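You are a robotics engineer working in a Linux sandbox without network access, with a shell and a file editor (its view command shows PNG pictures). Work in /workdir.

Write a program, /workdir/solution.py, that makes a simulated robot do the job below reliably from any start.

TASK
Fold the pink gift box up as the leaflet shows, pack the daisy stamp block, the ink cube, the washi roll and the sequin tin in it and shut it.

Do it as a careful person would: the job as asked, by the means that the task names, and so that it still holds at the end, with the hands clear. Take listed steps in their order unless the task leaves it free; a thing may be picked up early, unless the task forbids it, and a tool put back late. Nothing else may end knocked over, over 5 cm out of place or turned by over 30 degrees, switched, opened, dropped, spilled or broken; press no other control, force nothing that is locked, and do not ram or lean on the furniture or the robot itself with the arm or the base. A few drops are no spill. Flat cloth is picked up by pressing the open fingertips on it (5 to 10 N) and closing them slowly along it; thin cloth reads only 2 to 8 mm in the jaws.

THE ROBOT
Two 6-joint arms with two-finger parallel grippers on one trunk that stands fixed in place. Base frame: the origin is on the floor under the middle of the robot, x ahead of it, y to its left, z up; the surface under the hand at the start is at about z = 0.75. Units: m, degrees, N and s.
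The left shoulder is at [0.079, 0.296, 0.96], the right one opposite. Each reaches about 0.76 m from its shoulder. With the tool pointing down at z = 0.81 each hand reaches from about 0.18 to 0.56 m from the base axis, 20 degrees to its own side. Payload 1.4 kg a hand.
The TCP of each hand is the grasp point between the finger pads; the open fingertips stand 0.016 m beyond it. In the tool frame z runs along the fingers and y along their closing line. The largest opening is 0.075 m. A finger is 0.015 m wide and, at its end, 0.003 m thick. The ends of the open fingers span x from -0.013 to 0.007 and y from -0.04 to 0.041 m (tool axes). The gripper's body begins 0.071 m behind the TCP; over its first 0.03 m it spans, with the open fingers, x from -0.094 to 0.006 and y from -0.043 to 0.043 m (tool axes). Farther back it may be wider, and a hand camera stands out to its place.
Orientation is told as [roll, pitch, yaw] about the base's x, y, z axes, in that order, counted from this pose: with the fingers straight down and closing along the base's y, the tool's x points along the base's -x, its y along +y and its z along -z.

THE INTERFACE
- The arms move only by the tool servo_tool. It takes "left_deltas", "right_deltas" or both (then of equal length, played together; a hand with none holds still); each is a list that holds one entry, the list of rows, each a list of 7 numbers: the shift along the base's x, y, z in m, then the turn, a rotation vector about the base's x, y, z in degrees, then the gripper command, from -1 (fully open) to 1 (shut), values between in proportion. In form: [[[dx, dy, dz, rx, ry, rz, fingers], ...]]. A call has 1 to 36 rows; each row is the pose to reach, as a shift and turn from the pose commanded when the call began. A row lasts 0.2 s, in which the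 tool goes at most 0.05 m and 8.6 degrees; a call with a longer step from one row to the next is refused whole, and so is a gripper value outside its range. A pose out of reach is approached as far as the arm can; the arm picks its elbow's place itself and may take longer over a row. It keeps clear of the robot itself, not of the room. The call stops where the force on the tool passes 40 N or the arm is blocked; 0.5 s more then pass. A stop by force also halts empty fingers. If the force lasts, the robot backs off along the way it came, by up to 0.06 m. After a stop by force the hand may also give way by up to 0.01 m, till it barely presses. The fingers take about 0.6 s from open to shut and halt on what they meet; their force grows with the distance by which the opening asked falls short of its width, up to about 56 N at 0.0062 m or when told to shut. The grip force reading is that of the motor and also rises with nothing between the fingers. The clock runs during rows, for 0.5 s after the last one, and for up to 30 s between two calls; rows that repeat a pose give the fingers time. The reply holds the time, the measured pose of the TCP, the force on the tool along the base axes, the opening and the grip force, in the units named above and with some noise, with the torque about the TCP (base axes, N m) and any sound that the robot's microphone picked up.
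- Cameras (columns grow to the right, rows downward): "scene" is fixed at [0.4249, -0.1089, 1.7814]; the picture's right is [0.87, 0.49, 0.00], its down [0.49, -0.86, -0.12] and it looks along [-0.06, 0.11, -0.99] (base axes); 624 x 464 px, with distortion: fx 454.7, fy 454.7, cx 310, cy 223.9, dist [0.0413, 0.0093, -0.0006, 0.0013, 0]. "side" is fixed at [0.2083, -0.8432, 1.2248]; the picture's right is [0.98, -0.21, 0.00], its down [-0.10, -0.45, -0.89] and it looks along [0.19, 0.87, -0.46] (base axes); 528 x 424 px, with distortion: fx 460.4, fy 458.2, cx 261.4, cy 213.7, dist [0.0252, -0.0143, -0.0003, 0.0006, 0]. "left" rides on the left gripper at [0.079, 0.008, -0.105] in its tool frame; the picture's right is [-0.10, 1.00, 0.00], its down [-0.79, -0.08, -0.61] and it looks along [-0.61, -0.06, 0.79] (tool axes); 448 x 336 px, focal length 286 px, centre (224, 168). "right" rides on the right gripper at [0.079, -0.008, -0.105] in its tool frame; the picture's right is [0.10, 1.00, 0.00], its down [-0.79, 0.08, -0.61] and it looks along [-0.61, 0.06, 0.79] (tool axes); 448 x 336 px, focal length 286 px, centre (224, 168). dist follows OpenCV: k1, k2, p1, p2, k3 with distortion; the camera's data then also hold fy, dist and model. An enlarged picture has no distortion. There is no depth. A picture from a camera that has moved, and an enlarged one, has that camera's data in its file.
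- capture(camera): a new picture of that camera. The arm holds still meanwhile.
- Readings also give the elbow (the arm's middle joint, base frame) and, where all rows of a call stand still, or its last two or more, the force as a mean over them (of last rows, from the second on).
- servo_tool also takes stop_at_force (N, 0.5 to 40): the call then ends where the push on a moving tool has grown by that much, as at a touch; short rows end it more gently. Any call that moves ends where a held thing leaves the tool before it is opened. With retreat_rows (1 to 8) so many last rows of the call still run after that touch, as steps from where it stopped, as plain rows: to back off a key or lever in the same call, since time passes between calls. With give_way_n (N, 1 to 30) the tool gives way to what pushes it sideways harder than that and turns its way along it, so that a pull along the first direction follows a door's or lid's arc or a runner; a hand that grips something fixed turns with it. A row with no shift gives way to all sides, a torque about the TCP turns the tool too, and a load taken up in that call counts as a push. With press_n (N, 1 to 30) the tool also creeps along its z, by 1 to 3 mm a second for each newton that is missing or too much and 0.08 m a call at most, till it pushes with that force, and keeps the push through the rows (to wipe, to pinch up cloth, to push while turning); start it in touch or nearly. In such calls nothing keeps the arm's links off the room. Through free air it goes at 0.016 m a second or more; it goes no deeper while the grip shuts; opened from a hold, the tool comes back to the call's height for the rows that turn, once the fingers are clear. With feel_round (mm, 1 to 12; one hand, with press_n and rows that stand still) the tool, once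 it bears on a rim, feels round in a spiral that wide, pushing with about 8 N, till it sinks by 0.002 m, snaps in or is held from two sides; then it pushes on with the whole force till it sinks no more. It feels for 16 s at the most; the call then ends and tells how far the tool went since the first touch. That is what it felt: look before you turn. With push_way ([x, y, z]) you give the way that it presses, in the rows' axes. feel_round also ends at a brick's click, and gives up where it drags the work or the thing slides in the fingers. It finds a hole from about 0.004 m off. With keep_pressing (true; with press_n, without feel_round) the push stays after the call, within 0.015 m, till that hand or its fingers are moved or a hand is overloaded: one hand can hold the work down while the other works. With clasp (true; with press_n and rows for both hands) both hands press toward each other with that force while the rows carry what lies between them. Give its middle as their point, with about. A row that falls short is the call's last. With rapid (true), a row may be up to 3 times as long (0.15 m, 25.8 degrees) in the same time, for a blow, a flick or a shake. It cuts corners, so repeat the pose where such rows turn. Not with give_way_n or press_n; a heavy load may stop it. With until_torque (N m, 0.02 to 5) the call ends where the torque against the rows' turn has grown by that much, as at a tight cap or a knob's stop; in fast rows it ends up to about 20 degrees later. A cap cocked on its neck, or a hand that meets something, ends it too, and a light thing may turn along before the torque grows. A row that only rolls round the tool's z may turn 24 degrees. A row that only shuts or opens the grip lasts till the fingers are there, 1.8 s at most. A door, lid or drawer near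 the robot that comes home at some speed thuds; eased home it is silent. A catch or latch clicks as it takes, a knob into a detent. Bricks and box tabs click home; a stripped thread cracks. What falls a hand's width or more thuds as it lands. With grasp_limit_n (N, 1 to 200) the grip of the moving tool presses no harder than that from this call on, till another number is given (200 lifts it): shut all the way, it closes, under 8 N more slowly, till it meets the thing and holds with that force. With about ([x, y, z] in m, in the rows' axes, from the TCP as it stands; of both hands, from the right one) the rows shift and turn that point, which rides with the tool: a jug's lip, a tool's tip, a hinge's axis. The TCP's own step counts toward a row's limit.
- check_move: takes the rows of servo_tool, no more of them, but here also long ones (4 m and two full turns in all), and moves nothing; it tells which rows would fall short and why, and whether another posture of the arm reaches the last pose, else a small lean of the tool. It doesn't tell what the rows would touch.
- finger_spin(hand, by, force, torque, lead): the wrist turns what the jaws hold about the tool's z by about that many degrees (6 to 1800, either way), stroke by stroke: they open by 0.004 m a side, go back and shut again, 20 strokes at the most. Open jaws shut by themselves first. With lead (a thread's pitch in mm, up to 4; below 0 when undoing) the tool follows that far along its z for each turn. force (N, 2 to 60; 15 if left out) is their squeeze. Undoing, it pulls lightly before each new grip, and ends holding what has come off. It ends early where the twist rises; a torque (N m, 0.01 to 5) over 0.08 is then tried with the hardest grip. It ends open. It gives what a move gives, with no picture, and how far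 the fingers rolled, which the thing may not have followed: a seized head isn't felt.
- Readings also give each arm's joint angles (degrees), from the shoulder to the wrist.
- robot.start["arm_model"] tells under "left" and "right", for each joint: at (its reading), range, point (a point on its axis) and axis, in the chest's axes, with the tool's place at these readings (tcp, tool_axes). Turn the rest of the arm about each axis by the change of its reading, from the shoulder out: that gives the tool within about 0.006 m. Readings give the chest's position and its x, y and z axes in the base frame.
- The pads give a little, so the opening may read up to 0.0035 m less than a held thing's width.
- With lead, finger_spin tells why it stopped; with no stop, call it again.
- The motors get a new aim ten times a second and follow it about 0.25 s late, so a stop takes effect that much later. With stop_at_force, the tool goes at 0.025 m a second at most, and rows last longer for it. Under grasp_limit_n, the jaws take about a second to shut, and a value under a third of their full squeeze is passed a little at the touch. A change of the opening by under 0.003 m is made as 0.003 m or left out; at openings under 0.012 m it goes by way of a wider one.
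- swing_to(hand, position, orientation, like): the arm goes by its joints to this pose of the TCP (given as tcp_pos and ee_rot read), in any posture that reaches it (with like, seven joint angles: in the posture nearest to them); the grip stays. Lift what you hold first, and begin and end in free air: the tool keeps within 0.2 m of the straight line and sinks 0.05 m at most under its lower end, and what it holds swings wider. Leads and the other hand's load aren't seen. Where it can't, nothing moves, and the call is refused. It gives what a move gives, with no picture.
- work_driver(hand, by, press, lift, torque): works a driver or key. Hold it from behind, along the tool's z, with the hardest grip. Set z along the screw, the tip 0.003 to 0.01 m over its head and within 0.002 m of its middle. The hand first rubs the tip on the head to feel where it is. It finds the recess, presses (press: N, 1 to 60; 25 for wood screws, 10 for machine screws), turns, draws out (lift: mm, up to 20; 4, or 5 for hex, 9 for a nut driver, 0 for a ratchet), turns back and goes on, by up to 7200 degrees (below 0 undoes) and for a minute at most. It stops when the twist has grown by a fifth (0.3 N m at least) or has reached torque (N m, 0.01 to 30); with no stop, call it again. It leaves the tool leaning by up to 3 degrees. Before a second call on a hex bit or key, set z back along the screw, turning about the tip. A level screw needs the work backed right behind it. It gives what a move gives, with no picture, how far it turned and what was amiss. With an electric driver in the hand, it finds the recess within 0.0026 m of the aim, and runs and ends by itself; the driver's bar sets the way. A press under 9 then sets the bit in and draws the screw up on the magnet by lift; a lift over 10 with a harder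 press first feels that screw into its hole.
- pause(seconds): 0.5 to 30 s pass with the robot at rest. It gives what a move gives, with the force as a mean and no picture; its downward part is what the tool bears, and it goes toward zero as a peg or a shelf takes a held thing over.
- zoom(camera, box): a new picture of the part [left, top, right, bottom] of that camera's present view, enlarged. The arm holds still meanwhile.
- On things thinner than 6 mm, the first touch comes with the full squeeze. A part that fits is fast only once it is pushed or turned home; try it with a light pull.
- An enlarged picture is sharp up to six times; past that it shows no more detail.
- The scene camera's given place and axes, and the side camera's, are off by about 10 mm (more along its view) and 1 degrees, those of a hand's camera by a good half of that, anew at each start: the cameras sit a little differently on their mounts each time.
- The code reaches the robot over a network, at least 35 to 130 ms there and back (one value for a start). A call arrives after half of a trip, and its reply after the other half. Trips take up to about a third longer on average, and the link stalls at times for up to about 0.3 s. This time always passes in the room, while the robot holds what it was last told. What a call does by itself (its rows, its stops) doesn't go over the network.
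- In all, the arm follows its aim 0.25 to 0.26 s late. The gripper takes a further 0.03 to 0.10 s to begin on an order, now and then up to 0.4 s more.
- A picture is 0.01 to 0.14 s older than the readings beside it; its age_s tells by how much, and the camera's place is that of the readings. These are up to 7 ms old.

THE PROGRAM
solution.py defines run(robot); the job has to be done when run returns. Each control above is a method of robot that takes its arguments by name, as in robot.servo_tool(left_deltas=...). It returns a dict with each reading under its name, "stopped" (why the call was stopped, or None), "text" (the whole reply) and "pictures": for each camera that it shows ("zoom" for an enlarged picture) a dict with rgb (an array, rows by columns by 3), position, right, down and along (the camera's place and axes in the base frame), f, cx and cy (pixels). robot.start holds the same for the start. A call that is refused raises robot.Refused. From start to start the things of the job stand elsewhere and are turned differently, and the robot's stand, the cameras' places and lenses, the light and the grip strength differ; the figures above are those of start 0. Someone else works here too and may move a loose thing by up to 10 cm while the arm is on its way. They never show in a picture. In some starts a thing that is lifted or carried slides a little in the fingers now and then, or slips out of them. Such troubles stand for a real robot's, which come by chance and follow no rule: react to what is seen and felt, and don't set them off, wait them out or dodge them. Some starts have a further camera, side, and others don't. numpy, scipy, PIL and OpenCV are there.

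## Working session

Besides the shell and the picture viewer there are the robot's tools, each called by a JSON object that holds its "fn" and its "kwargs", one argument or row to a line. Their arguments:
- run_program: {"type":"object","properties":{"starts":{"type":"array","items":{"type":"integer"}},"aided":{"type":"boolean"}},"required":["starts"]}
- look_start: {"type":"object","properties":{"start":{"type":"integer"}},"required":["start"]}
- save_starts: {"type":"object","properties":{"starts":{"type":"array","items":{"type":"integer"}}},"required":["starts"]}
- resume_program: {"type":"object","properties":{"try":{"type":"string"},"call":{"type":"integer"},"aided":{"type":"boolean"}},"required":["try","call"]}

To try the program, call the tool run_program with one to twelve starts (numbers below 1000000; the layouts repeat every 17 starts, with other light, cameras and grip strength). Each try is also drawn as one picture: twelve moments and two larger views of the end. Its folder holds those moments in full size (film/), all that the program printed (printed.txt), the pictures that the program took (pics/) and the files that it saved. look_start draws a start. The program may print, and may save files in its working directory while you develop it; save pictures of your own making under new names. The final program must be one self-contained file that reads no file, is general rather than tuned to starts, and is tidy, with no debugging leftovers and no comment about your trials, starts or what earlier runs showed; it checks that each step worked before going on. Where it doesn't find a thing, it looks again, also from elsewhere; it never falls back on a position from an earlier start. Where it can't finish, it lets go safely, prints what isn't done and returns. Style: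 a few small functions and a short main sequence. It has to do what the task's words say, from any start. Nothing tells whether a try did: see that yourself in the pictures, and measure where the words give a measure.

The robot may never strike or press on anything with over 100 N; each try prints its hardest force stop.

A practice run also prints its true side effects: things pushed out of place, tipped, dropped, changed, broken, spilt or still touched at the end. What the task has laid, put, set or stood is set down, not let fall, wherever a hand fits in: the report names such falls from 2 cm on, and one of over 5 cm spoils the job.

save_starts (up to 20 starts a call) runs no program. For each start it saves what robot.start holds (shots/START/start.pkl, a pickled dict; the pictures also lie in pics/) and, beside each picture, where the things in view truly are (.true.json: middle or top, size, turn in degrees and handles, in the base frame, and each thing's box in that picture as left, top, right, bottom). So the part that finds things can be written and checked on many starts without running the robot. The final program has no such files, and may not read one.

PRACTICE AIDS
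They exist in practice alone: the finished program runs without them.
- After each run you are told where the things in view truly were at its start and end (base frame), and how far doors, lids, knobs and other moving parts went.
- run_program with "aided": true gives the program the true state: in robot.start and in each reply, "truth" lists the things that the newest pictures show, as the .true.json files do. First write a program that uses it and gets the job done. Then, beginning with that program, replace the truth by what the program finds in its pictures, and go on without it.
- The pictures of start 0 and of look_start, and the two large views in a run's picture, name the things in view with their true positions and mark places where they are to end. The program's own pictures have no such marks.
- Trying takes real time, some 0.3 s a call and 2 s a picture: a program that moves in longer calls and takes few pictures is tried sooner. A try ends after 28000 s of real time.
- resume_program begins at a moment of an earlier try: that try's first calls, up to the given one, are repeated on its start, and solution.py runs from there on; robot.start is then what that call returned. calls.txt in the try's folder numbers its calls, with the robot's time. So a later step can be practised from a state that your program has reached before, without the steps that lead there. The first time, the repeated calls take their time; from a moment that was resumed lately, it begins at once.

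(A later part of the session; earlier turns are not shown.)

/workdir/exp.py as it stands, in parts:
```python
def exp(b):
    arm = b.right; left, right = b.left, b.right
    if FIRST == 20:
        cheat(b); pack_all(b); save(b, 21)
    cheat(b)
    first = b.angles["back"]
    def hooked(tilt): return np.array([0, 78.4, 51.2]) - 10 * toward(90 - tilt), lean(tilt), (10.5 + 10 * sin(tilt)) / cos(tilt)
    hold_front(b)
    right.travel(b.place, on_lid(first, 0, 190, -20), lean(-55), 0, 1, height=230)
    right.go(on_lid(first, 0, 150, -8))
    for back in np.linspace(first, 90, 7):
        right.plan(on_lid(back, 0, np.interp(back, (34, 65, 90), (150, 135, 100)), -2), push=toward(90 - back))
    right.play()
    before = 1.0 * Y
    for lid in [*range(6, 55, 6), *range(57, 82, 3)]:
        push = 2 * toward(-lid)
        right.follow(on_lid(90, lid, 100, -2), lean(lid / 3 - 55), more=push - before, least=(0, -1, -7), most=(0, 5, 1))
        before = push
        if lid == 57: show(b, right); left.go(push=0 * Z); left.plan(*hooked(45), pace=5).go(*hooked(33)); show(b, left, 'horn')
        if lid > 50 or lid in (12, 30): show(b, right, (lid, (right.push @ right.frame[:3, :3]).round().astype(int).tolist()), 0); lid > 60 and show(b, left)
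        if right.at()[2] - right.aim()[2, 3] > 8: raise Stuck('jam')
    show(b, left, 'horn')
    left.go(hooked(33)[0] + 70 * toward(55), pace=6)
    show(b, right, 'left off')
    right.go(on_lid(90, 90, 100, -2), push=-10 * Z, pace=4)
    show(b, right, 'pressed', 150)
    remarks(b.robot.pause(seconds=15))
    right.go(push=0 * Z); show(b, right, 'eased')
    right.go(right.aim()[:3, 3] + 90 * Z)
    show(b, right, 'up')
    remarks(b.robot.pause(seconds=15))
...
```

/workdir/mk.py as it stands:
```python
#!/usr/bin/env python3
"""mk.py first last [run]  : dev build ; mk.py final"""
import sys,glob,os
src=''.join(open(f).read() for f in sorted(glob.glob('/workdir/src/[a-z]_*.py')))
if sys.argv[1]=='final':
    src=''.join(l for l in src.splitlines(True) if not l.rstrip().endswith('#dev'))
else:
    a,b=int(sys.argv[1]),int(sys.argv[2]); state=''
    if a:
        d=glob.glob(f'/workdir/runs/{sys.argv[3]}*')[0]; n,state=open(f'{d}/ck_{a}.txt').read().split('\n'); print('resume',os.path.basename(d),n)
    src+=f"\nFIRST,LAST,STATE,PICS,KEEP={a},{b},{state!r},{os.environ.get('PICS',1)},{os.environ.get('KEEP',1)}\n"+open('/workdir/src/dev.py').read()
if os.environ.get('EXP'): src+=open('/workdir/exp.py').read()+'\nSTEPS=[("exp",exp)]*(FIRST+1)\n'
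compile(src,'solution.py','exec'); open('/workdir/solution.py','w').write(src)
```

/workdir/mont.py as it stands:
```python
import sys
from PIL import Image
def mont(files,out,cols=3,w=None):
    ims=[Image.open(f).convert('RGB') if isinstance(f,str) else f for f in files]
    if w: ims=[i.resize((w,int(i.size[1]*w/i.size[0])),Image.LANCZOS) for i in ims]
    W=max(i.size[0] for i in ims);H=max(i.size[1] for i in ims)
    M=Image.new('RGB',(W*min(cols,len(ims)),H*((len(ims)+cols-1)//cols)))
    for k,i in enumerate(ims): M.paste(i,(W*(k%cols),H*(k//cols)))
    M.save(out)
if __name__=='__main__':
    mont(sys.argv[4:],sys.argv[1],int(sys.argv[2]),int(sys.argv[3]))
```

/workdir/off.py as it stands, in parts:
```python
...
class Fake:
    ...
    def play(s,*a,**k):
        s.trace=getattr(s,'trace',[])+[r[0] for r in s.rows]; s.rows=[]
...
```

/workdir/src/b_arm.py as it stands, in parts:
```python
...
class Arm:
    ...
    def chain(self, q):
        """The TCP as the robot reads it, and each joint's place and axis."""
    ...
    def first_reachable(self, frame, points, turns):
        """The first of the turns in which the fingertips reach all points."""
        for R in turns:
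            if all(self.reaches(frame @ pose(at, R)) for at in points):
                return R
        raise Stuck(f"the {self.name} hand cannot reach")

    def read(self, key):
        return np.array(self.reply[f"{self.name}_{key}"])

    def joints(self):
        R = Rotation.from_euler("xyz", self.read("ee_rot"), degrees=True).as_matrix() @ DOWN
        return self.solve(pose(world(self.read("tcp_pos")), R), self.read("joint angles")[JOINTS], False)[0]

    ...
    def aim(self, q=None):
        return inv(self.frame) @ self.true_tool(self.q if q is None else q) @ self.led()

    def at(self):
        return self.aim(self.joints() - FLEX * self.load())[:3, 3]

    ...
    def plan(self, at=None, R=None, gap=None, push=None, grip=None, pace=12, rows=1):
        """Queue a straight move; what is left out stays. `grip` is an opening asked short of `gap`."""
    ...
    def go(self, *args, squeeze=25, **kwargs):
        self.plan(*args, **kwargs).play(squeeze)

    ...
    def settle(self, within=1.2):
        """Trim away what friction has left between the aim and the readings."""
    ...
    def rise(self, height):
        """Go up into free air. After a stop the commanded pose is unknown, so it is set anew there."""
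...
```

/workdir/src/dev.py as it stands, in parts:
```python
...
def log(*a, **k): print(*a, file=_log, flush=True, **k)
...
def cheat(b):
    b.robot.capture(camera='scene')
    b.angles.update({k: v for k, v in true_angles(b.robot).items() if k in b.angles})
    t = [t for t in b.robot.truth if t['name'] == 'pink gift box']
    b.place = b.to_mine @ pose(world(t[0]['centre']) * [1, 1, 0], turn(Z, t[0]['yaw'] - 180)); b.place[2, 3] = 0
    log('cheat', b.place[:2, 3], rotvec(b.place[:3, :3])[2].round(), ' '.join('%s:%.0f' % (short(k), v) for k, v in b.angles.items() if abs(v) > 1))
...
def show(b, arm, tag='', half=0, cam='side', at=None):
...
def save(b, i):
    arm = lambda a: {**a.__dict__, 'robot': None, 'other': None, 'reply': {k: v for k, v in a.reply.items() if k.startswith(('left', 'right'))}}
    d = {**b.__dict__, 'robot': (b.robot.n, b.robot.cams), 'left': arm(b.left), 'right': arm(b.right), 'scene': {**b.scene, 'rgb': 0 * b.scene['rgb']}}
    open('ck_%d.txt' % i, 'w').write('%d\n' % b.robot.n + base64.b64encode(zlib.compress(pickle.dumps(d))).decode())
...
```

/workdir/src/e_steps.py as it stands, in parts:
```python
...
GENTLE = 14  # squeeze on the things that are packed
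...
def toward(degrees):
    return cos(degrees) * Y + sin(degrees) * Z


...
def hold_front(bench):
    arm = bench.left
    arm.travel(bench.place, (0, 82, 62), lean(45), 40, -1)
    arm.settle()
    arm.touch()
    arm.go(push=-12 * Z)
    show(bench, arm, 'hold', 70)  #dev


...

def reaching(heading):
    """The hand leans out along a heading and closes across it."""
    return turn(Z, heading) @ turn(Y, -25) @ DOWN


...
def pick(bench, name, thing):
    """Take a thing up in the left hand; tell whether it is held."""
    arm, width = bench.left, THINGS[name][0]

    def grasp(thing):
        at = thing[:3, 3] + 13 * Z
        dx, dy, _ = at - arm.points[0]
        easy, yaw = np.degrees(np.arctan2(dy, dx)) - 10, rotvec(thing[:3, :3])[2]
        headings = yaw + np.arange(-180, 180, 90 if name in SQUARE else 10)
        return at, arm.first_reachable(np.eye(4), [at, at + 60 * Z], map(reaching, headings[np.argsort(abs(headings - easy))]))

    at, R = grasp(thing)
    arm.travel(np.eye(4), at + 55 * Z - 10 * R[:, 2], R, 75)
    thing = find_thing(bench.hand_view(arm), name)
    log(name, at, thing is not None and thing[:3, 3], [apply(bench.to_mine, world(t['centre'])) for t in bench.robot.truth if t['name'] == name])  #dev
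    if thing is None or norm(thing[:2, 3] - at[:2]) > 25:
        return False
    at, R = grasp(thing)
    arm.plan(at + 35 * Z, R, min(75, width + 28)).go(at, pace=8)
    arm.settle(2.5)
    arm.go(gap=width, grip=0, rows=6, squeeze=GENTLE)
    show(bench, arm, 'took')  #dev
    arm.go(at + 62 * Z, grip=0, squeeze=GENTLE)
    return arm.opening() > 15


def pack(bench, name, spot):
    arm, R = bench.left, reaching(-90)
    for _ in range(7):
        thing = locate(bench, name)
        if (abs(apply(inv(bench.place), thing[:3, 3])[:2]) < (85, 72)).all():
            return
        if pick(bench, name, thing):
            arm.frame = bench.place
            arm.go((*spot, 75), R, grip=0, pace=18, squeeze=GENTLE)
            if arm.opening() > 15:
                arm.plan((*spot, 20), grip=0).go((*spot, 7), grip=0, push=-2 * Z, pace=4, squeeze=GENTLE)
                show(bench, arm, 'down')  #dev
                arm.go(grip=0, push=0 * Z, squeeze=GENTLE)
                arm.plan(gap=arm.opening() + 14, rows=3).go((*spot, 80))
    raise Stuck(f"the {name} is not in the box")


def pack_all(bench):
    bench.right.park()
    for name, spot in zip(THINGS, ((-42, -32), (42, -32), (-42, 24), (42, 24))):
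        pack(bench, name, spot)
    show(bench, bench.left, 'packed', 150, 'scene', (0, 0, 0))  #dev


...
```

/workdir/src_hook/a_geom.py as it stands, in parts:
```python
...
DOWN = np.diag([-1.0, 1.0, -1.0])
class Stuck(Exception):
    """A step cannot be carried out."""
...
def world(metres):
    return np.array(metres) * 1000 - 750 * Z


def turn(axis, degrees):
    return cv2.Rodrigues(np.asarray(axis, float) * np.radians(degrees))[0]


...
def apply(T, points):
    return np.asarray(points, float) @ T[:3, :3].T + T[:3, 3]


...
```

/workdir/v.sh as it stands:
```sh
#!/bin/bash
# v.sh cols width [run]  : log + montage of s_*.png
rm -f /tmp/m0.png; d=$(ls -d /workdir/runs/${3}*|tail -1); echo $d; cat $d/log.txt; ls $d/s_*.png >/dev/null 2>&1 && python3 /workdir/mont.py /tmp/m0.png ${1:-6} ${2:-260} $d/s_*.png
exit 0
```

{"fn": "run_program", "kwargs": {
  "starts": [3,8,11,4],
  "aided": true
}}

```text
start 3: the program ran to its end; ended at 105 s after 38 calls; force stops 0; side effects: none; picture: runs/076_start3/film.png
truly, at the start (base frame, m): pink gift box middle [0.552, -0.21, 0.751], turned 159.0 degrees; daisy stamp block middle [0.492, 0.154, 0.768], turned -45.0 degrees; pink gift box inside top [0.551, -0.212, 0.753], turned 159.0 degrees; ink cube middle [0.544, 0.093, 0.768], turned -55.0 degrees; washi roll middle [0.424, 0.095, 0.768], turned 131.0 degrees; sequin tin middle [0.476, 0.034, 0.767], turned -39.0 degrees; order board middle [0.484, 0.094, 0.754], turned -49.0 degrees; pink gift box right back ear middle [0.4, -0.27, 0.751], turned to 0.0 degrees (shut 90.0, open 0.0); pink gift box right side middle [0.439, -0.167, 0.751], turned to 0.0 degrees (shut 90.0, open 0.0); pink gift box right front ear middle [0.479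, -0.062, 0.751], turned to -0.0 degrees (shut 90.0, open 0.0); pink gift box right lid wing middle [0.37, -0.375, 0.751], turned to 0.0 degrees (shut 90.0, open 0.0); pink gift box back wall middle [0.512, -0.313, 0.751], turned to -0.0 degrees (shut 90.0, open 0.0); pink gift box lid middle [0.475, -0.412, 0.751], turned to 0.0 degrees (shut 90.0, open 0.0); pink gift box front wall middle [0.591, -0.106, 0.751], turned to -0.0 degrees (shut 90.0, open 0.0); pink gift box wall top middle [0.601, -0.081, 0.751], turned to -0.0 degrees (shut 90.0, open 0.0); pink gift box inner wall middle [0.611, -0.056, 0.751], turned to 0.0 degrees (shut 90.0, open 0.0)
truly, at the end (base frame, m): pink gift box middle [0.552, -0.21, 0.751], turned 159.0 degrees; daisy stamp block middle [0.492, 0.154, 0.768], turned -45.0 degrees; pink gift box inside top [0.551, -0.212, 0.753], turned 159.0 degrees; ink cube middle [0.544, 0.093, 0.768], turned -55.0 degrees; washi roll middle [0.424, 0.095, 0.768], turned 131.0 degrees; sequin tin middle [0.476, 0.034, 0.767], turned -39.0 degrees; pink gift box right lid wing middle [0.37, -0.375, 0.751], turned to 0.0 degrees (shut 90.0, open 0.0); pink gift box lid flap middle [0.439, -0.506, 0.751], turned to 0.0 degrees (shut 90.0, open 0.0); pink gift box lid middle [0.475, -0.412, 0.751], turned to 0.0 degrees (shut 90.0, open 0.0); pink gift box right back ear middle [0.4, -0.27, 0.751], turned to 0.0 degrees (shut 90.0, open 0.0); pink gift box back wall middle [0.512, -0.313, 0.751], turned to -0.0 degrees (shut 90.0, open 0.0); pink gift box left lid wing middle [0.577, -0.454, 0.751], turned to 0.0 degrees (shut 90.0, open 0.0)
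truly, parts that move: pink gift box right back ear turns from 90 (shut) to 0 (open) degrees: 0 at the start, 0 to 0 on the way, 0 at the end; pink gift box right side turns from 90 (shut) to 0 (open) degrees: 0 at the start, 0 to 0 on the way, 0 at the end; pink gift box right front ear turns from 90 (shut) to 0 (open) degrees: -0 at the start, -0 to -0 on the way, -0 at the end; pink gift box right lid wing turns from 90 (shut) to 0 (open) degrees: 0 at the start, 0 to 0 on the way, 0 at the end; pink gift box back wall turns from 90 (shut) to 0 (open) degrees: -0 at the start, -0 to -0 on the way, -0 at the end; pink gift box lid turns from 90 (shut) to 0 (open) degrees: 0 at the start, 0 to 0 on the way, 0 at the end; pink gift box front wall turns from 90 (shut) to 0 (open) degrees: -0 at the start, -0 to -0 on the way, -0 at the end; pink gift box wall top turns from 90 (shut) to 0 (open) degrees: -0 at the start, -0 to -0 on the way, -0 at the end

start 8: the program ran to its end; ended at 109 s after 38 calls; force stops 0; side effects: none; picture: runs/076_start8/film.png
truly, at the start (base frame, m): pink gift box middle [0.367, -0.228, 0.751], turned 179.0 degrees; daisy stamp block middle [0.442, 0.105, 0.768], turned -127.0 degrees; pink gift box inside top [0.367, -0.23, 0.753], turned 179.0 degrees; ink cube middle [0.39, 0.044, 0.768], turned -137.0 degrees; washi roll middle [0.374, 0.164, 0.768], turned 49.0 degrees; sequin tin middle [0.322, 0.103, 0.767], turned -121.0 degrees; pink gift box right front ear middle [0.249, -0.113, 0.751], turned to -0.0 degrees (shut 90.0, open 0.0); pink gift box front wall middle [0.37, -0.117, 0.751], turned to -0.0 degrees (shut 90.0, open 0.0); pink gift box wall top middle [0.37, -0.09, 0.751], turned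 to -0.0 degrees (shut 90.0, open 0.0); pink gift box right side middle [0.247, -0.225, 0.751], turned to 0.0 degrees (shut 90.0, open 0.0); pink gift box inner wall middle [0.371, -0.063, 0.751], turned to 0.0 degrees (shut 90.0, open 0.0); pink gift box left front ear middle [0.49, -0.118, 0.751], turned to -0.0 degrees (shut 90.0, open 0.0); pink gift box right back ear middle [0.245, -0.336, 0.751], turned to 0.0 degrees (shut 90.0, open 0.0); pink gift box back wall middle [0.365, -0.339, 0.751], turned to -0.0 degrees (shut 90.0, open 0.0); pink gift box left side middle [0.488, -0.231, 0.751], turned to 0.0 degrees (shut 90.0, open 0.0); order board middle [0.382, 0.104, 0.754], turned -131.0 degrees
truly, at the end (base frame, m): pink gift box middle [0.367, -0.228, 0.751], turned 179.0 degrees; daisy stamp block middle [0.442, 0.105, 0.768], turned -127.0 degrees; pink gift box inside top [0.367, -0.23, 0.753], turned 179.0 degrees; ink cube middle [0.39, 0.044, 0.768], turned -137.0 degrees; washi roll middle [0.374, 0.164, 0.768], turned 49.0 degrees; sequin tin middle [0.322, 0.103, 0.767], turned -121.0 degrees; pink gift box right lid wing middle [0.252, -0.445, 0.751], turned to 0.0 degrees (shut 90.0, open 0.0); pink gift box lid flap middle [0.361, -0.545, 0.751], turned to 0.0 degrees (shut 90.0, open 0.0); pink gift box lid middle [0.363, -0.444, 0.751], turned to 0.0 degrees (shut 90.0, open 0.0); pink gift box right back ear middle [0.245, -0.336, 0.751], turned to 0.0 degrees (shut 90.0, open 0.0); pink gift box back wall middle [0.365, -0.339, 0.751], turned to -0.0 degrees (shut 90.0, open 0.0); pink gift box left lid wing middle [0.473, -0.45, 0.751], turned to 0.0 degrees (shut 90.0, open 0.0); pink gift box left back ear middle [0.485, -0.341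, 0.751], turned to 0.0 degrees (shut 90.0, open 0.0); pink gift box right side middle [0.247, -0.225, 0.751], turned to 0.0 degrees (shut 90.0, open 0.0); gift box leaflet middle [0.624, -0.327, 0.883], turned -88.0 degrees
truly, parts that move: pink gift box right front ear turns from 90 (shut) to 0 (open) degrees: -0 at the start, -0 to -0 on the way, -0 at the end; pink gift box front wall turns from 90 (shut) to 0 (open) degrees: -0 at the start, -0 to -0 on the way, -0 at the end; pink gift box wall top turns from 90 (shut) to 0 (open) degrees: -0 at the start, -0 to -0 on the way, -0 at the end; pink gift box right side turns from 90 (shut) to 0 (open) degrees: 0 at the start, 0 to 0 on the way, 0 at the end; pink gift box inner wall turns from 90 (shut) to 0 (open) degrees: 0 at the start, 0 to 0 on the way, 0 at the end; pink gift box left front ear turns from 90 (shut) to 0 (open) degrees: -0 at the start, -0 to -0 on the way, -0 at the end; pink gift box right back ear turns from 90 (shut) to 0 (open) degrees: 0 at the start, 0 to 0 on the way, 0 at the end; pink gift box back wall turns from 90 (shut) to 0 (open) degrees: -0 at the start, -0 to -0 on the way, -0 at the end

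start 11: the program ran to its end; ended at 100 s after 38 calls; force stops 0; side effects: none; picture: runs/076_start11/film.png
truly, at the start (base frame, m): pink gift box middle [0.488, -0.3, 0.751], turned 168.0 degrees; daisy stamp block middle [0.515, 0.005, 0.768], turned 150.0 degrees; pink gift box inside top [0.488, -0.302, 0.753], turned 168.0 degrees; ink cube middle [0.449, 0.05, 0.768], turned 140.0 degrees; washi roll middle [0.565, 0.08, 0.768], turned -34.0 degrees; sequin tin middle [0.499, 0.125, 0.767], turned 156.0 degrees; pink gift box right side middle [0.37, -0.276, 0.751], turned to 0.0 degrees (shut 90.0, open 0.0); pink gift box right front ear middle [0.392, -0.165, 0.751], turned to -0.0 degrees (shut 90.0, open 0.0); pink gift box right back ear middle [0.348, -0.384, 0.751], turned to 0.0 degrees (shut 90.0, open 0.0); pink gift box front wall middle [0.51, -0.191, 0.751], turned to -0.0 degrees (shut 90.0, open 0.0); pink gift box back wall middle [0.466, -0.408, 0.751], turned to -0.0 degrees (shut 90.0, open 0.0); pink gift box wall top middle [0.516, -0.165, 0.751], turned to -0.0 degrees (shut 90.0, open 0.0); pink gift box inner wall middle [0.521, -0.138, 0.751], turned to 0.0 degrees (shut 90.0, open 0.0); pink gift box right lid wing middle [0.335, -0.493, 0.751], turned to 0.0 degrees (shut 90.0, open 0.0); pink gift box lid middle [0.444, -0.512, 0.751], turned to 0.0 degrees (shut 90.0, open 0.0); pink gift box left side middle [0.606, -0.324, 0.751], turned to 0.0 degrees (shut 90.0, open 0.0)
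truly, at the end (base frame, m): pink gift box middle [0.488, -0.3, 0.751], turned 168.0 degrees; daisy stamp block middle [0.515, 0.005, 0.768], turned 150.0 degrees; pink gift box inside top [0.488, -0.302, 0.753], turned 168.0 degrees; ink cube middle [0.449, 0.05, 0.768], turned 140.0 degrees; washi roll middle [0.565, 0.08, 0.768], turned -34.0 degrees; sequin tin middle [0.499, 0.125, 0.767], turned 156.0 degrees; pink gift box right lid wing middle [0.335, -0.493, 0.751], turned to 0.0 degrees (shut 90.0, open 0.0); pink gift box right back ear middle [0.348, -0.384, 0.751], turned to 0.0 degrees (shut 90.0, open 0.0); pink gift box lid middle [0.444, -0.512, 0.751], turned to 0.0 degrees (shut 90.0, open 0.0); pink gift box lid flap middle [0.424, -0.611, 0.751], turned to 0.0 degrees (shut 90.0, open 0.0); pink gift box back wall middle [0.466, -0.408, 0.751], turned to -0.0 degrees (shut 90.0, open 0.0); pink gift box right side middle [0.37, -0.276, 0.751], turned to 0.0 degrees (shut 90.0, open 0.0); pink gift box left lid wing middle [0.552, -0.537, 0.751], turned to 0.0 degrees (shut 90.0, open 0.0); pink gift box left back ear middle [0.584, -0.432, 0.751], turned to 0.0 degrees (shut 90.0, open 0.0); pink gift box right front ear middle [0.392, -0.165, 0.751], turned to -0.0 degrees (shut 90.0, open 0.0)
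truly, parts that move: pink gift box right side turns from 90 (shut) to 0 (open) degrees: 0 at the start, 0 to 0 on the way, 0 at the end; pink gift box right front ear turns from 90 (shut) to 0 (open) degrees: -0 at the start, -0 to -0 on the way, -0 at the end; pink gift box right back ear turns from 90 (shut) to 0 (open) degrees: 0 at the start, 0 to 0 on the way, 0 at the end; pink gift box front wall turns from 90 (shut) to 0 (open) degrees: -0 at the start, -0 to -0 on the way, -0 at the end; pink gift box back wall turns from 90 (shut) to 0 (open) degrees: -0 at the start, -0 to -0 on the way, -0 at the end; pink gift box wall top turns from 90 (shut) to 0 (open) degrees: -0 at the start, -0 to -0 on the way, -0 at the end; pink gift box inner wall turns from 90 (shut) to 0 (open) degrees: 0 at the start, 0 to 0 on the way, 0 at the end; pink gift box right lid wing turns from 90 (shut) to 0 (open) degrees: 0 at the start, 0 to 0 on the way, 0 at the end

start 4: the program ran to its end; ended at 103 s after 38 calls; force stops 0; side effects: none; picture: runs/076_start4/film.png
truly, at the start (base frame, m): pink gift box middle [0.431, -0.19, 0.751], turned 141.0 degrees; daisy stamp block middle [0.361, 0.151, 0.768], turned 20.0 degrees; pink gift box inside top [0.43, -0.191, 0.753], turned 141.0 degrees; ink cube middle [0.438, 0.173, 0.768], turned 10.0 degrees; washi roll middle [0.386, 0.065, 0.768], turned -164.0 degrees; sequin tin middle [0.463, 0.087, 0.767], turned 26.0 degrees; order board middle [0.412, 0.119, 0.754], turned 16.0 degrees; pink gift box right side middle [0.338, -0.113, 0.751], turned to 0.0 degrees (shut 90.0, open 0.0); pink gift box right back ear middle [0.268, -0.198, 0.751], turned to 0.0 degrees (shut 90.0,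 open 0.0); pink gift box right front ear middle [0.41, -0.026, 0.751], turned to -0.0 degrees (shut 90.0, open 0.0); pink gift box back wall middle [0.361, -0.275, 0.751], turned to -0.0 degrees (shut 90.0, open 0.0); pink gift box right lid wing middle [0.206, -0.289, 0.751], turned to 0.0 degrees (shut 90.0, open 0.0); pink gift box front wall middle [0.502, -0.104, 0.751], turned to -0.0 degrees (shut 90.0, open 0.0); pink gift box lid middle [0.294, -0.357, 0.751], turned to -0.0 degrees (shut 90.0, open 0.0); pink gift box wall top middle [0.519, -0.083, 0.751], turned to -0.0 degrees (shut 90.0, open 0.0); pink gift box inner wall middle [0.536, -0.062, 0.751], turned to -0.0 degrees (shut 90.0, open 0.0)
truly, at the end (base frame, m): pink gift box middle [0.431, -0.19, 0.751], turned 141.0 degrees; daisy stamp block middle [0.361, 0.151, 0.768], turned 20.0 degrees; pink gift box inside top [0.43, -0.191, 0.753], turned 141.0 degrees; ink cube middle [0.438, 0.173, 0.768], turned 10.0 degrees; washi roll middle [0.386, 0.065, 0.768], turned -164.0 degrees; sequin tin middle [0.463, 0.087, 0.767], turned 26.0 degrees; pink gift box lid flap middle [0.23, -0.435, 0.751], turned to 0.0 degrees (shut 90.0, open 0.0); pink gift box left lid wing middle [0.377, -0.43, 0.751], turned to 0.0 degrees (shut 90.0, open 0.0); pink gift box lid middle [0.294, -0.357, 0.751], turned to -0.0 degrees (shut 90.0, open 0.0); pink gift box right lid wing middle [0.206, -0.289, 0.751], turned to 0.0 degrees (shut 90.0, open 0.0); pink gift box left back ear middle [0.454, -0.351, 0.751], turned to 0.0 degrees (shut 90.0, open 0.0); pink gift box back wall middle [0.361, -0.275, 0.751], turned to -0.0 degrees (shut 90.0, open 0.0); pink gift box right back ear middle [0.268, -0.198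, 0.751], turned to 0.0 degrees (shut 90.0, open 0.0)
truly, parts that move: pink gift box right side turns from 90 (shut) to 0 (open) degrees: 0 at the start, 0 to 0 on the way, 0 at the end; pink gift box right back ear turns from 90 (shut) to 0 (open) degrees: 0 at the start, 0 to 0 on the way, 0 at the end; pink gift box right front ear turns from 90 (shut) to 0 (open) degrees: -0 at the start, -0 to -0 on the way, -0 at the end; pink gift box back wall turns from 90 (shut) to 0 (open) degrees: -0 at the start, -0 to -0 on the way, -0 at the end; pink gift box right lid wing turns from 90 (shut) to 0 (open) degrees: 0 at the start, 0 to 0 on the way, 0 at the end; pink gift box front wall turns from 90 (shut) to 0 (open) degrees: -0 at the start, -0 to -0 on the way, -0 at the end; pink gift box lid turns from 90 (shut) to 0 (open) degrees: -0 at the start, -0 to -0 on the way, -0 at the end; pink gift box wall top turns from 90 (shut) to 0 (open) degrees: -0 at the start, -0 to -0 on the way, -0 at the end
```

```bash
cd /workdir && for d in $(ls -d runs/* | tail -4); do echo $d; stat -c '%y' $d/log.txt; cat $d/log.txt; done
```

```text
runs/076_start11
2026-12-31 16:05:26.602785086 +0000
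blank [ 487.5 -290.2] -12 [31.  24.8  0.   0.4  3.7 26.6  1.6 -0.2  0. ] 394.0
mount [-0.4 -1.6  7.  -0.2]
442.5 648.5 767.0 868.5 998.0 1219.0 cal right [-0.2 -0.4  1.4  3.5  1.1 -2.   0.1 -0.2 -0.2 -0.1  0.5  0.1 24.8 15.9  4.5 -0.1 -1.4  0.  -0.1 -0.4  0.1  0.4  0.9  0.3]
mount [ 4.1 -5.2 -2.5 -0. ]
686.0 887.5 1120.0 1349.5 1666.5 1882.5 cal left [ 0.2 -0.2  0.4 -3.6 -0.4  0.7 -0.3 -0.1 -0.3  0.6  0.1 -0.  -8.2 10.5 11.   0.1 -0.7 -0.3  0.1  0.   0.2  0.2  0.  -0. ]
== done 0 prepare call 38 sim 100 real 69
runs/076_start3
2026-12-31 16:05:32.310785327 +0000
blank [ 553.5 -214.5] -20 [ 6.  -0.4 -1.  -0.2  1.7 25.6  0.2  0.4 -0. ] 418.0
mount [-8.   5.1  5.3  0.4]
365.0 566.5 698.0 799.5 937.0 1071.5 cal right [-0.4 -0.6  0.2  3.1 -0.7 -1.5 -0.  -0.1 -0.2 -0.1  0.3  0.1 16.9 -3.4  0.5 -0.  -1.4  0.2 -0.1  0.1 -0.  -0.4 -0.5 -0.1]
mount [-0.2 -4.  -8.4 -0.4]
568.5 768.0 983.5 1229.0 1348.0 1557.5 cal left [ 0.   0.1  2.3 -1.   0.1 -0.3 -0.3 -0.5  1.8  0.2 -0.2 -0.1  6.1 -7.6  9.3 -0.2 -1.8  0.   0.1  0.2  0.1  0.4 -0.  -0.1]
== done 0 prepare call 38 sim 105 real 74
runs/076_start4
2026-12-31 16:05:29.938785227 +0000
blank [ 418.2 -183.5] -40 [-6.4 11.   0.8 -0.2  1.3 16.   0.6  0.3 -0. ] 364.0
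mount [-1.8 -0.8  2.6  0.2]
445.0 657.5 773.0 863.5 1001.5 1133.0 cal right [  0.6  -0.4   0.1  -4.6   0.   -5.6  -0.1   0.    0.1   0.4  -0.1  -0.  -28.3   6.    6.   -0.2  -0.3  -0.4   0.    0.    0.1  -0.   -0.   -0.1]
mount [-0.3  0.5  7.1  0.9]
433.0 575.0 628.0 709.0 864.5 1098.5 cal left [-0.2 -0.6  0.9  2.4 -0.1  0.3 -0.  -0.2 -0.2  0.3  0.2 -0.  -1.   3.2  4.8  0.  -1.1  0.1 -0.5  0.2  0.  -0.4 -0.1 -0.1]
== done 0 prepare call 38 sim 103 real 73
runs/076_start8
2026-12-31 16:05:33.490785376 +0000
blank [ 349.1 -229.5] 0 [  5.1 -13.5  -0.7   0.6   0.2   5.1  -0.   -0.7   0. ] 408.0
mount [ 3.9  2.6 -2.6 -1. ]
432.0 664.5 794.5 907.5 1061.5 1333.5 cal right [ -0.   -0.1   1.   -1.2  -2.9  -1.2   0.    0.1   0.2   0.2   0.2   0.  -11.7  -8.    9.   -0.1  -1.3  -0.1   0.   -0.2  -0.   -0.   -0.1   0.1]
mount [-2.3 -0.1  5.6 -0.4]
631.0 760.5 1001.0 1134.0 1313.5 1554.5 cal left [  0.3  -0.    0.6  -1.8   0.5   1.5  -0.3   0.1   0.3   0.4   0.    0.1 -21.4  -1.6  12.1  -0.3  -0.7   0.4   0.1  -0.    0.1  -0.2  -0.7   0. ]
== done 0 prepare call 38 sim 109 real 76
```

```bash
cd /workdir && python3 - <<'E'
import re
s=open('src/e_steps.py').read()
s=s.replace('''    arm, R = bench.left, reaching(-90)
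    for _ in range(7):''','''    arm = bench.left
    R = arm.first_reachable(bench.place, [(*spot, 7), (*spot, 80)],
                            (reaching(heading, out) for out in (25, 31) for heading in (-90, -75, -60)))
    for _ in range(7):''')
s=s.replace('''def reaching(heading):''','''def reaching(heading, out=25):''').replace('turn(Z, heading) @ turn(Y, -25) @ DOWN','turn(Z, heading) @ turn(Y, -out) @ DOWN')
s=s.replace('((-42, -32), (42, -32), (-42, 24), (42, 24))','((-45, -28), (33, -22), (-45, 30), (35, 30))')
open('src/e_steps.py','w').write(s)
s=open('exp.py').read()
s=s.replace("cheat(b); pack_all(b); save(b, 21)","left.go(push=0 * Z); left.rise(100); left.play(); cheat(b); pack_all(b); save(b, 21); log('call', b.robot.n)")
s=s.replace("if right.at()[2] - right.aim()[2, 3] > 8: raise Stuck('jam')","if right.at()[2] - right.aim()[2, 3] > 6: show(b, left, 'jam', 50); show(b, left, 'jam', 50, 'scene'); raise Stuck('jam')")
s=s.replace("left.go(hooked(33)[0] + 70 * toward(55), pace=6)","left.plan(gap=40).go(hooked(33)[0] + 70 * toward(55), pace=6)")
open('exp.py','w').write(s)
E
EXP=1 ./mk.py 20 20 072
```

```text
resume 072_start9 540
```

{"fn": "resume_program", "kwargs": {
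  "try": "072_start9",
  "call": 540,
  "aided": true
}}

```text
start 9: the program ran to its end; ended at 1276 s after 86 calls; force stops 0; side effects: none; picture: runs/077_start9/film.png
truly, at the start (base frame, m): pink gift box middle [0.398, -0.153, 0.751], turned -177.0 degrees; daisy stamp block middle [0.499, 0.195, 0.768], turned -88.0 degrees; pink gift box inside top [0.398, -0.155, 0.753], turned -177.0 degrees; ink cube middle [0.497, 0.115, 0.768], turned -98.0 degrees; washi roll middle [0.409, 0.198, 0.768], turned 88.0 degrees; sequin tin middle [0.407, 0.118, 0.767], turned -82.0 degrees; order board middle [0.453, 0.156, 0.754], turned -92.0 degrees; pink gift box right front ear middle [0.272, -0.047, 0.751], turned to -0.0 degrees (shut 90.0, open 0.0); pink gift box right side middle [0.278, -0.16, 0.751], turned to 0.0 degrees (shut 90.0, open 0.0); pink gift box front wall middle [0.392, -0.043, 0.751], turned to -0.0 degrees (shut 90.0, open 0.0); pink gift box wall top middle [0.391, -0.015, 0.751], turned to -0.0 degrees (shut 90.0, open 0.0); pink gift box inner wall middle [0.389, 0.012, 0.751], turned to 0.0 degrees (shut 90.0, open 0.0); pink gift box right back ear middle [0.284, -0.27, 0.751], turned to 0.0 degrees (shut 90.0, open 0.0); pink gift box back wall middle [0.404, -0.264, 0.751], turned to -0.0 degrees (shut 90.0, open 0.0); pink gift box left front ear middle [0.513, -0.035, 0.751], turned to -0.0 degrees (shut 90.0, open 0.0); pink gift box left side middle [0.519, -0.147, 0.751], turned to 0.0 degrees (shut 90.0, open 0.0)
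truly, at the end (base frame, m): pink gift box middle [0.399, -0.158, 0.751], turned 179.0 degrees; daisy stamp block middle [0.351, -0.183, 0.763], turned 179.0 degrees; pink gift box inside top [0.399, -0.16, 0.753], turned 179.0 degrees; ink cube middle [0.429, -0.176, 0.763], turned -151.0 degrees; washi roll middle [0.354, 0.033, 0.773], turned -28.0 degrees; sequin tin middle [0.407, 0.117, 0.767], turned -82.0 degrees; pink gift box wall top middle [0.401, -0.075, 0.8], turned to 81.7 degrees (shut 90.0, open 0.0); pink gift box inner wall middle [0.4, -0.079, 0.777], turned to 97.4 degrees (shut 90.0, open 0.0); pink gift box front wall middle [0.401, -0.071, 0.776], turned to 89.5 degrees (shut 90.0, open 0.0); pink gift box right side middle [0.302, -0.156, 0.776], turned to 89.8 degrees (shut 90.0, open 0.0); pink gift box left side middle [0.496, -0.16, 0.776], turned to 88.9 degrees (shut 90.0, open 0.0); pink gift box lid flap middle [0.394, -0.424, 0.876], turned to 70.3 degrees (shut 90.0, open 0.0); pink gift box right back ear middle [0.328, -0.241, 0.776], turned to 86.9 degrees (shut 90.0, open 0.0); pink gift box right lid wing middle [0.305, -0.349, 0.834], turned to 95.5 degrees (shut 90.0, open 0.0); pink gift box left back ear middle [0.467, -0.244, 0.776], turned to 86.6 degrees (shut 90.0, open 0.0); pink gift box back wall middle [0.397, -0.266, 0.764], turned to 30.3 degrees (shut 90.0, open 0.0)
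truly, parts that move: pink gift box right front ear turns from 90 (shut) to 0 (open) degrees: -0 at the start, -0 to 89.6 on the way, 89.6 at the end; pink gift box right side turns from 90 (shut) to 0 (open) degrees: 0 at the start, 0 to 89.9 on the way, 89.8 at the end; pink gift box front wall turns from 90 (shut) to 0 (open) degrees: -0 at the start, -0 to 89.5 on the way, 89.5 at the end; pink gift box wall top turns from 90 (shut) to 0 (open) degrees: -0 at the start, -0 to 81.7 on the way, 81.7 at the end; pink gift box inner wall turns from 90 (shut) to 0 (open) degrees: 0 at the start, 0 to 97.4 on the way, 97.4 at the end; pink gift box right back ear turns from 90 (shut) to 0 (open) degrees: 0 at the start, 0 to 86.9 on the way, 86.9 at the end; pink gift box back wall turns from 90 (shut) to 0 (open) degrees: -0 at the start, -0 to 30.3 on the way, 30.3 at the end; pink gift box left front ear turns from 90 (shut) to 0 (open) degrees: -0 at the start, -0 to -0 on the way, -0 at the end
```

```bash
cd /workdir && ./v.sh 3 420
```

```text
/workdir/runs/077_start9
cheat [ 387.3 -155.4] -1.0 front:90 top:82 inner:97 flap:70 fs:89 ffe:77 fbe:86 fw:97 ns:90 nfe:90 nbe:87 nw:96
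daisy stamp block [489.9 193.6  13. ] [485.1 193.2   0. ] [array([488.6, 197.2,  18.5])]
took l [484 194  10] e [-2  1 -3] F [-1  1  3] Ty0.1 o45/12 box [0 0 0 0 0] fs:89 fw:97 flap:70 front:90 inner:97 nbe:87 nw:96 top:82
TEXT ['stopped in row 6 (left hand): the held thing left the tool; the commanded pose is now the measured one']
daisy stamp block [487.3 194.2  13. ] [482.2 192.9   0. ] [array([485.6, 197.2,  18.5])]
took l [482 193  12] e [ 0  0 -1] F [0 1 3] Ty0.1 o45/14 box [0 0 0 0 0] 
down l [-50 -24   7] e [-5  4  0] F [0 1 8] Ty0.1 o45/13 box [0 0 0 0 0] back:30 fbe:87 ns:90
ink cube [486.2 115.7  13. ] [481.5 114.3   0. ] [array([486.3, 117.2,  18.5])]
took l [483 113  12] e [ 2 -1 -1] F [-1  0  0] Ty0.0 o34/14 box [0 0 0 0 0] 
down l [ 27 -18   6] e [-6  4 -1] F [0 2 6] Ty0.1 o34/14 box [0 0 0 0 0] 
washi roll [398.8 200.   13. ] [400.4 196.3   0. ] [array([398.6, 199.5,  18.5])]
took l [400 196  11] e [ 0  0 -2] F [-2  0  1] Ty0.0 o45/12 box [0 0 0 0 0] 
TEXT ['stopped in row 13 (left hand): the held thing left the tool; the commanded pose is now the measured one']
washi roll [379.1  49.   13. ] [372.5  54.1   0. ] [array([377. ,  51.6,  10.5])]
took l [369  58   2] e [ -4   4 -11] F [0 0 1] Ty0.0 o0/0 box [0 0 0 0 0] 
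FAILED exp Stuck('the washi roll was not found') 
```

```bash
cd /workdir && tail -32 runs/077*/calls.txt | cut -c1-150; ls runs/077*/pics | tail -12; grep -A14 -E "^(60[4-9]|61[0-2]) " runs/077*/rows.txt | grep -E "^[0-9]| \[0\.[0-9]+," | cut -c1-200
```

```text
595 1219.7 s zoom
596 1222.7 s servo_tool
597 1222.7 s capture
598 1225.0 s servo_tool
599 1225.8 s servo_tool
600 1229.6 s servo_tool
601 1231.4 s servo_tool
602 1234.9 s servo_tool
603 1235.7 s servo_tool
604 1237.6 s servo_tool
605 1237.7 s zoom
606 1238.9 s servo_tool
607 1239.7 s swing_to
608 1242.9 s servo_tool
609 1243.1 s capture
610 1245.3 s servo_tool
611 1246.1 s servo_tool
612 1246.9 s servo_tool
613 1247.7 s servo_tool
614 1254.2 s servo_tool
615 1256.0 s servo_tool
616 1256.0 s zoom
617 1262.2 s servo_tool
618 1262.3 s zoom
619 1266.5 s servo_tool
620 1266.5 s capture
621 1269.6 s servo_tool
622 1269.6 s capture
623 1272.3 s servo_tool
624 1272.3 s capture
625 1275.6 s servo_tool
626 1275.7 s capture
681_zoom.json
681_zoom.png
683_zoom.json
683_zoom.png
685_left.json
685_left.png
687_left.json
687_left.png
689_left.json
689_left.png
691_left.json
691_left.png
604 left 1237.6 None 
 [0.3445, -0.1472, 0.844] [2.9, -28.5, -91.8] [55.7, 47.8, 0.0, 69.6, 37.4, 76.1, -32.3] [-2.3, 2.6, 0.0]
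606 left 1238.9 None 
 [0.3433, -0.1457, 0.8675] [2.7, -28.3, -92.4] [55.7, 46.4, 0.0, 66.6, 42.1, 75.8, -32.9] [-0.1, 1.2, -1.5]
608 left 1242.9 None 
 [0.376, 0.041, 0.8498] [0.6, -29.2, -47.6] [38.7, 20.4, 0.0, 113.4, 17.2, 86.2, -7.8] [-0.1, -0.8, 0.1]
610 left 1245.3 None 
 [0.3719, 0.0405, 0.7952] [0.8, -29.7, -47.7] [39.1, 26.7, 0.0, 119.4, 4.3, 86.5, -7.5] [-2.2, 2.2, 7.9]
611 left 1246.1 None 
 [0.3724, 0.0411, 0.794] [0.0, -30.2, -47.8] [38.6, 26.7, 0.0, 119.9, 3.5, 85.4, -8.0] [-1.5, 4.3, 13.0]
612 left 1246.9 None 
 [0.3721, 0.0406, 0.7939] [0.0, -30.2, -48.1] [38.7, 26.8, 0.0, 119.9, 3.5, 85.3, -8.2] [-1.0, 4.4, 13.9]
613 left 1247.7 None 
 [0.3721, 0.0408, 0.7938] [0.0, -30.2, -48.1] [38.7, 26.8, 0.0, 119.9, 3.5, 85.3, -8.2] [-1.9, 4.0, 14.0]
614 left 1254.2 None 
 [0.3716, 0.0447, 0.778] [2.2, -29.3, -48.7] [39.2, 29.1, 0.0, 120.8, 0.9, 87.5, -8.3] [0.1, -0.5, 1.2]
615 left 1256.0 None 
```

```bash
cd /workdir && ls runs/077*/pics/*.png | tail -12; python3 mont.py /tmp/m0.png 3 520 $(ls runs/077*/pics/*.png | tail -8 | head -3)
```

```text
runs/077_start9/pics/656_left.png
runs/077_start9/pics/658_left.png
runs/077_start9/pics/659_zoom.png
runs/077_start9/pics/661_left.png
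runs/077_start9/pics/669_zoom.png
runs/077_start9/pics/674_left.png
runs/077_start9/pics/681_zoom.png
runs/077_start9/pics/683_zoom.png
runs/077_start9/pics/685_left.png
runs/077_start9/pics/687_left.png
runs/077_start9/pics/689_left.png
runs/077_start9/pics/691_left.png
```

View /tmp/m0.png

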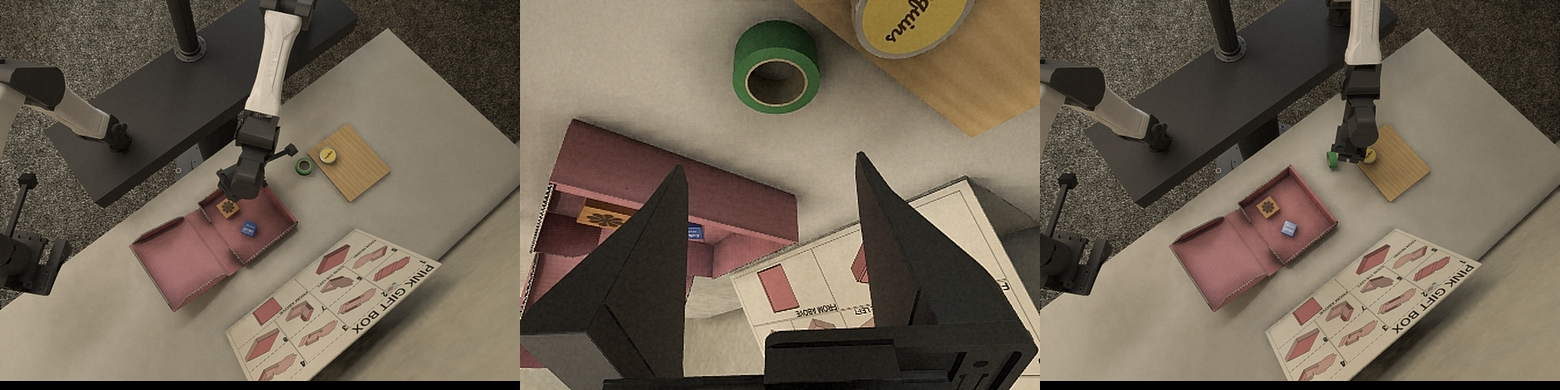

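```bash
cd /workdir && awk '/^608 /,/^615 /' runs/077*/rows.txt | tail -52 | cut -c1-140; ls runs/077*/film; cat runs/077*/pics/674_left.json | head -50
```

```text
608 left 1242.9 None 
 [[  9.4  10.9  -9.    0.7  -0.3   4.   -1. ]
 [ 15.   23.1  -8.2   0.7  -0.1   6.9  -1. ]
 [ 22.6  42.5  -7.4   0.7   0.2  11.5  -1. ]
 [ 30.2  67.5  -6.9   0.6   0.5  17.2  -1. ]
 [ 36.2  95.9  -7.3   0.3   0.9  23.6  -1. ]
 [ 39.6 124.6  -8.6  -0.1   1.3  30.   -1. ]
 [ 40.5 150.6 -10.6  -0.6   1.6  35.7  -1. ]
 [ 39.7 171.1 -12.7  -1.    1.8  40.3  -1. ]
 [ 38.6 184.2 -14.3  -1.3   1.9  43.3  -1. ]
 [ 38.  188.7 -14.9  -1.4   2.   44.3  -1. ]
 [ 38.  188.7 -14.9  -1.4   2.   44.3  -1. ]
 [ 34.6 190.8 -42.    0.6   3.1  44.3  -1. ]
 [ 34.  190.7 -53.2   0.6   3.1  44.2  -1. ]] 
 [0.376, 0.041, 0.8498] [0.6, -29.2, -47.6] [38.7, 20.4, 0.0, 113.4, 17.2, 86.2, -7.8] [-0.1, -0.8, 0.1]
610 left 1245.3 None 
 [[ -2.9  -0.8  -9.4  -0.   -0.   -0.3  -1. ]
 [ -5.8  -1.6 -18.8  -0.   -0.   -0.6  -1. ]
 [ -7.6  -1.2 -28.2  -0.1  -0.   -0.6  -1. ]
 [ -7.8  -1.1 -35.   -0.1  -0.1  -0.6  -1. ]
 [ -8.   -1.  -41.8  -0.1  -0.1  -0.6  -1. ]
 [ -8.2  -1.  -48.6  -0.1  -0.1  -0.6  -1. ]
 [ -8.4  -0.9 -55.4  -0.1  -0.1  -0.6  -1. ]
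 [ -8.6  -0.8 -62.2  -0.1  -0.1  -0.6  -1. ]] 
 [0.3719, 0.0405, 0.7952] [0.8, -29.7, -47.7] [39.1, 26.7, 0.0, 119.4, 4.3, 86.5, -7.5] [-2.2, 2.2, 7.9]
611 left 1246.1 None 
 [[-1.4  3.  -7.7 -0.2  0.7 -1.5 -1. ]] 
 [0.3724, 0.0411, 0.794] [0.0, -30.2, -47.8] [38.6, 26.7, 0.0, 119.9, 3.5, 85.4, -8.0] [-1.5, 4.3, 13.0]
612 left 1246.9 None 
 [[-0.9  0.5 -1.3  1.1 -0.6  0.1 -1. ]] 
 [0.3721, 0.0406, 0.7939] [0.0, -30.2, -48.1] [38.7, 26.8, 0.0, 119.9, 3.5, 85.3, -8.2] [-1.0, 4.4, 13.9]
613 left 1247.7 None 
 [[ 1.2  2.7 -0.5  0.7 -0.5  0.5 -1. ]] 
 [0.3721, 0.0408, 0.7938] [0.0, -30.2, -48.1] [38.7, 26.8, 0.0, 119.9, 3.5, 85.3, -8.2] [-1.9, 4.0, 14.0]
614 left 1254.2 None 
 [[ 0.  0.  0.  0.  0.  0.  1.]
 [ 0.  0.  0. -0. -0. -0.  1.]
 [ 0.  0.  0. -0. -0. -0.  1.]
 [ 0.  0.  0. -0. -0. -0.  1.]
 [ 0.  0.  0. -0. -0. -0.  1.]
 [ 0.  0.  0. -0. -0. -0.  1.]] 
 [0.3716, 0.0447, 0.778] [2.2, -29.3, -48.7] [39.2, 29.1, 0.0, 120.8, 0.9, 87.5, -8.3] [0.1, -0.5, 1.2]
615 left 1256.0 None 
00_1114s.png
01_1114s.png
02_1120s.png
03_1120s.png
04_1120s.png
05_1179s.png
06_1179s.png
07_1243s.png
08_1243s.png
09_1243s.png
10_1276s.png
11_1276s.png
{"position": [0.3008, 0.1337, 0.9018], "right": [0.7876, 0.6134, 0.0573], "down": [0.1956, -0.3373, 0.9209], "along": [0.5842, -0.7141, -0.3858], "f": 286.0, "cx": 224.0, "cy": 168.0, "age_s": 0.132}
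```

```bash
cd /workdir && python3 - <<'E'
s=open('src/e_steps.py').read()
s=s.replace('''    arm.settle(2.5)
    arm.go(gap=width, grip=0, rows=6, squeeze=GENTLE)''','''    bench.robot.capture(camera='left'); log([apply(bench.to_mine, world(t['centre'])) for t in bench.robot.truth if t['name'] == name]); show(bench, arm, 'round')  #dev
    if arm.at()[2] > at[2] + 4:
        return False
    arm.go(gap=width, grip=0, rows=3, squeeze=GENTLE)''')
s=s.replace("at = thing[:3, 3] + 13 * Z","at = thing[:3, 3] + 10 * Z")
open('src/e_steps.py','w').write(s)
s=open('exp.py').read()
s=s.replace("left.go(push=0 * Z); left.rise(100); left.play(); cheat(b)","left.q = left.joints(); left.command = left.chain(left.q)[0]; left.push = 0 * Z; left.adrift = right.adrift = True; right.q = right.joints(); right.command = right.chain(right.q)[0]; b.robot.n = 605; cheat(b)")
open('exp.py','w').write(s)
E
EXP=1 ./mk.py 20 20 072
```

```text
resume 072_start9 540
```

{"fn": "resume_program", "kwargs": {
  "try": "077_start9",
  "call": 605,
  "aided": true
}}

```text
start 9: the program ran to its end; ended at 1331 s after 54 calls; force stops 0; side effects: kit washi was dropped, not set down; washi roll was let fall 14 cm into its place; picture: runs/078_start9/film.png
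truly, at the start (base frame, m): pink gift box middle [0.398, -0.153, 0.751], turned -177.0 degrees; daisy stamp block middle [0.499, 0.195, 0.768], turned -88.0 degrees; pink gift box inside top [0.398, -0.155, 0.753], turned -177.0 degrees; ink cube middle [0.497, 0.115, 0.768], turned -98.0 degrees; washi roll middle [0.409, 0.198, 0.768], turned 88.0 degrees; sequin tin middle [0.407, 0.118, 0.767], turned -82.0 degrees; order board middle [0.453, 0.156, 0.754], turned -92.0 degrees; pink gift box right front ear middle [0.272, -0.047, 0.751], turned to -0.0 degrees (shut 90.0, open 0.0); pink gift box right side middle [0.278, -0.16, 0.751], turned to 0.0 degrees (shut 90.0, open 0.0); pink gift box front wall middle [0.392, -0.043, 0.751], turned to -0.0 degrees (shut 90.0, open 0.0); pink gift box wall top middle [0.391, -0.015, 0.751], turned to -0.0 degrees (shut 90.0, open 0.0); pink gift box inner wall middle [0.389, 0.012, 0.751], turned to 0.0 degrees (shut 90.0, open 0.0); pink gift box right back ear middle [0.284, -0.27, 0.751], turned to 0.0 degrees (shut 90.0, open 0.0); pink gift box back wall middle [0.404, -0.264, 0.751], turned to -0.0 degrees (shut 90.0, open 0.0); pink gift box left front ear middle [0.513, -0.035, 0.751], turned to -0.0 degrees (shut 90.0, open 0.0); pink gift box left side middle [0.519, -0.147, 0.751], turned to 0.0 degrees (shut 90.0, open 0.0)
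truly, at the end (base frame, m): pink gift box middle [0.387, -0.152, 0.751], turned 177.0 degrees; daisy stamp block middle [0.339, -0.184, 0.763], turned 178.0 degrees; pink gift box inside top [0.387, -0.154, 0.753], turned 177.0 degrees; ink cube middle [0.419, -0.171, 0.763], turned -153.0 degrees; washi roll middle [0.34, -0.214, 0.781], turned 11.0 degrees; sequin tin middle [0.432, -0.122, 0.762], turned -138.0 degrees; pink gift box wall top middle [0.391, -0.068, 0.8], turned to 81.7 degrees (shut 90.0, open 0.0); pink gift box inner wall middle [0.391, -0.072, 0.777], turned to 97.3 degrees (shut 90.0, open 0.0); pink gift box front wall middle [0.391, -0.065, 0.776], turned to 89.5 degrees (shut 90.0, open 0.0); pink gift box right side middle [0.29, -0.147, 0.776], turned to 88.7 degrees (shut 90.0, open 0.0); pink gift box lid flap middle [0.374, -0.42, 0.872], turned to 70.3 degrees (shut 90.0, open 0.0); pink gift box left side middle [0.484, -0.157, 0.776], turned to 88.9 degrees (shut 90.0, open 0.0); pink gift box left back ear middle [0.453, -0.24, 0.776], turned to 86.4 degrees (shut 90.0, open 0.0); pink gift box right back ear middle [0.312, -0.235, 0.776], turned to 82.4 degrees (shut 90.0, open 0.0); pink gift box right lid wing middle [0.287, -0.342, 0.832], turned to 95.4 degrees (shut 90.0, open 0.0); pink gift box back wall middle [0.382, -0.259, 0.763], turned to 29.5 degrees (shut 90.0, open 0.0)
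truly, parts that move: pink gift box right front ear turns from 90 (shut) to 0 (open) degrees: -0 at the start, -0 to 89.6 on the way, 89.6 at the end; pink gift box right side turns from 90 (shut) to 0 (open) degrees: 0 at the start, 0 to 89.9 on the way, 88.7 at the end; pink gift box front wall turns from 90 (shut) to 0 (open) degrees: -0 at the start, -0 to 89.5 on the way, 89.5 at the end; pink gift box wall top turns from 90 (shut) to 0 (open) degrees: -0 at the start, -0 to 81.7 on the way, 81.7 at the end; pink gift box inner wall turns from 90 (shut) to 0 (open) degrees: 0 at the start, 0 to 97.4 on the way, 97.3 at the end; pink gift box right back ear turns from 90 (shut) to 0 (open) degrees: 0 at the start, 0 to 86.9 on the way, 82.4 at the end; pink gift box back wall turns from 90 (shut) to 0 (open) degrees: -0 at the start, -0 to 30.3 on the way, 29.5 at the end; pink gift box left front ear turns from 90 (shut) to 0 (open) degrees: -0 at the start, -0 to -0 on the way, -0 at the end
```

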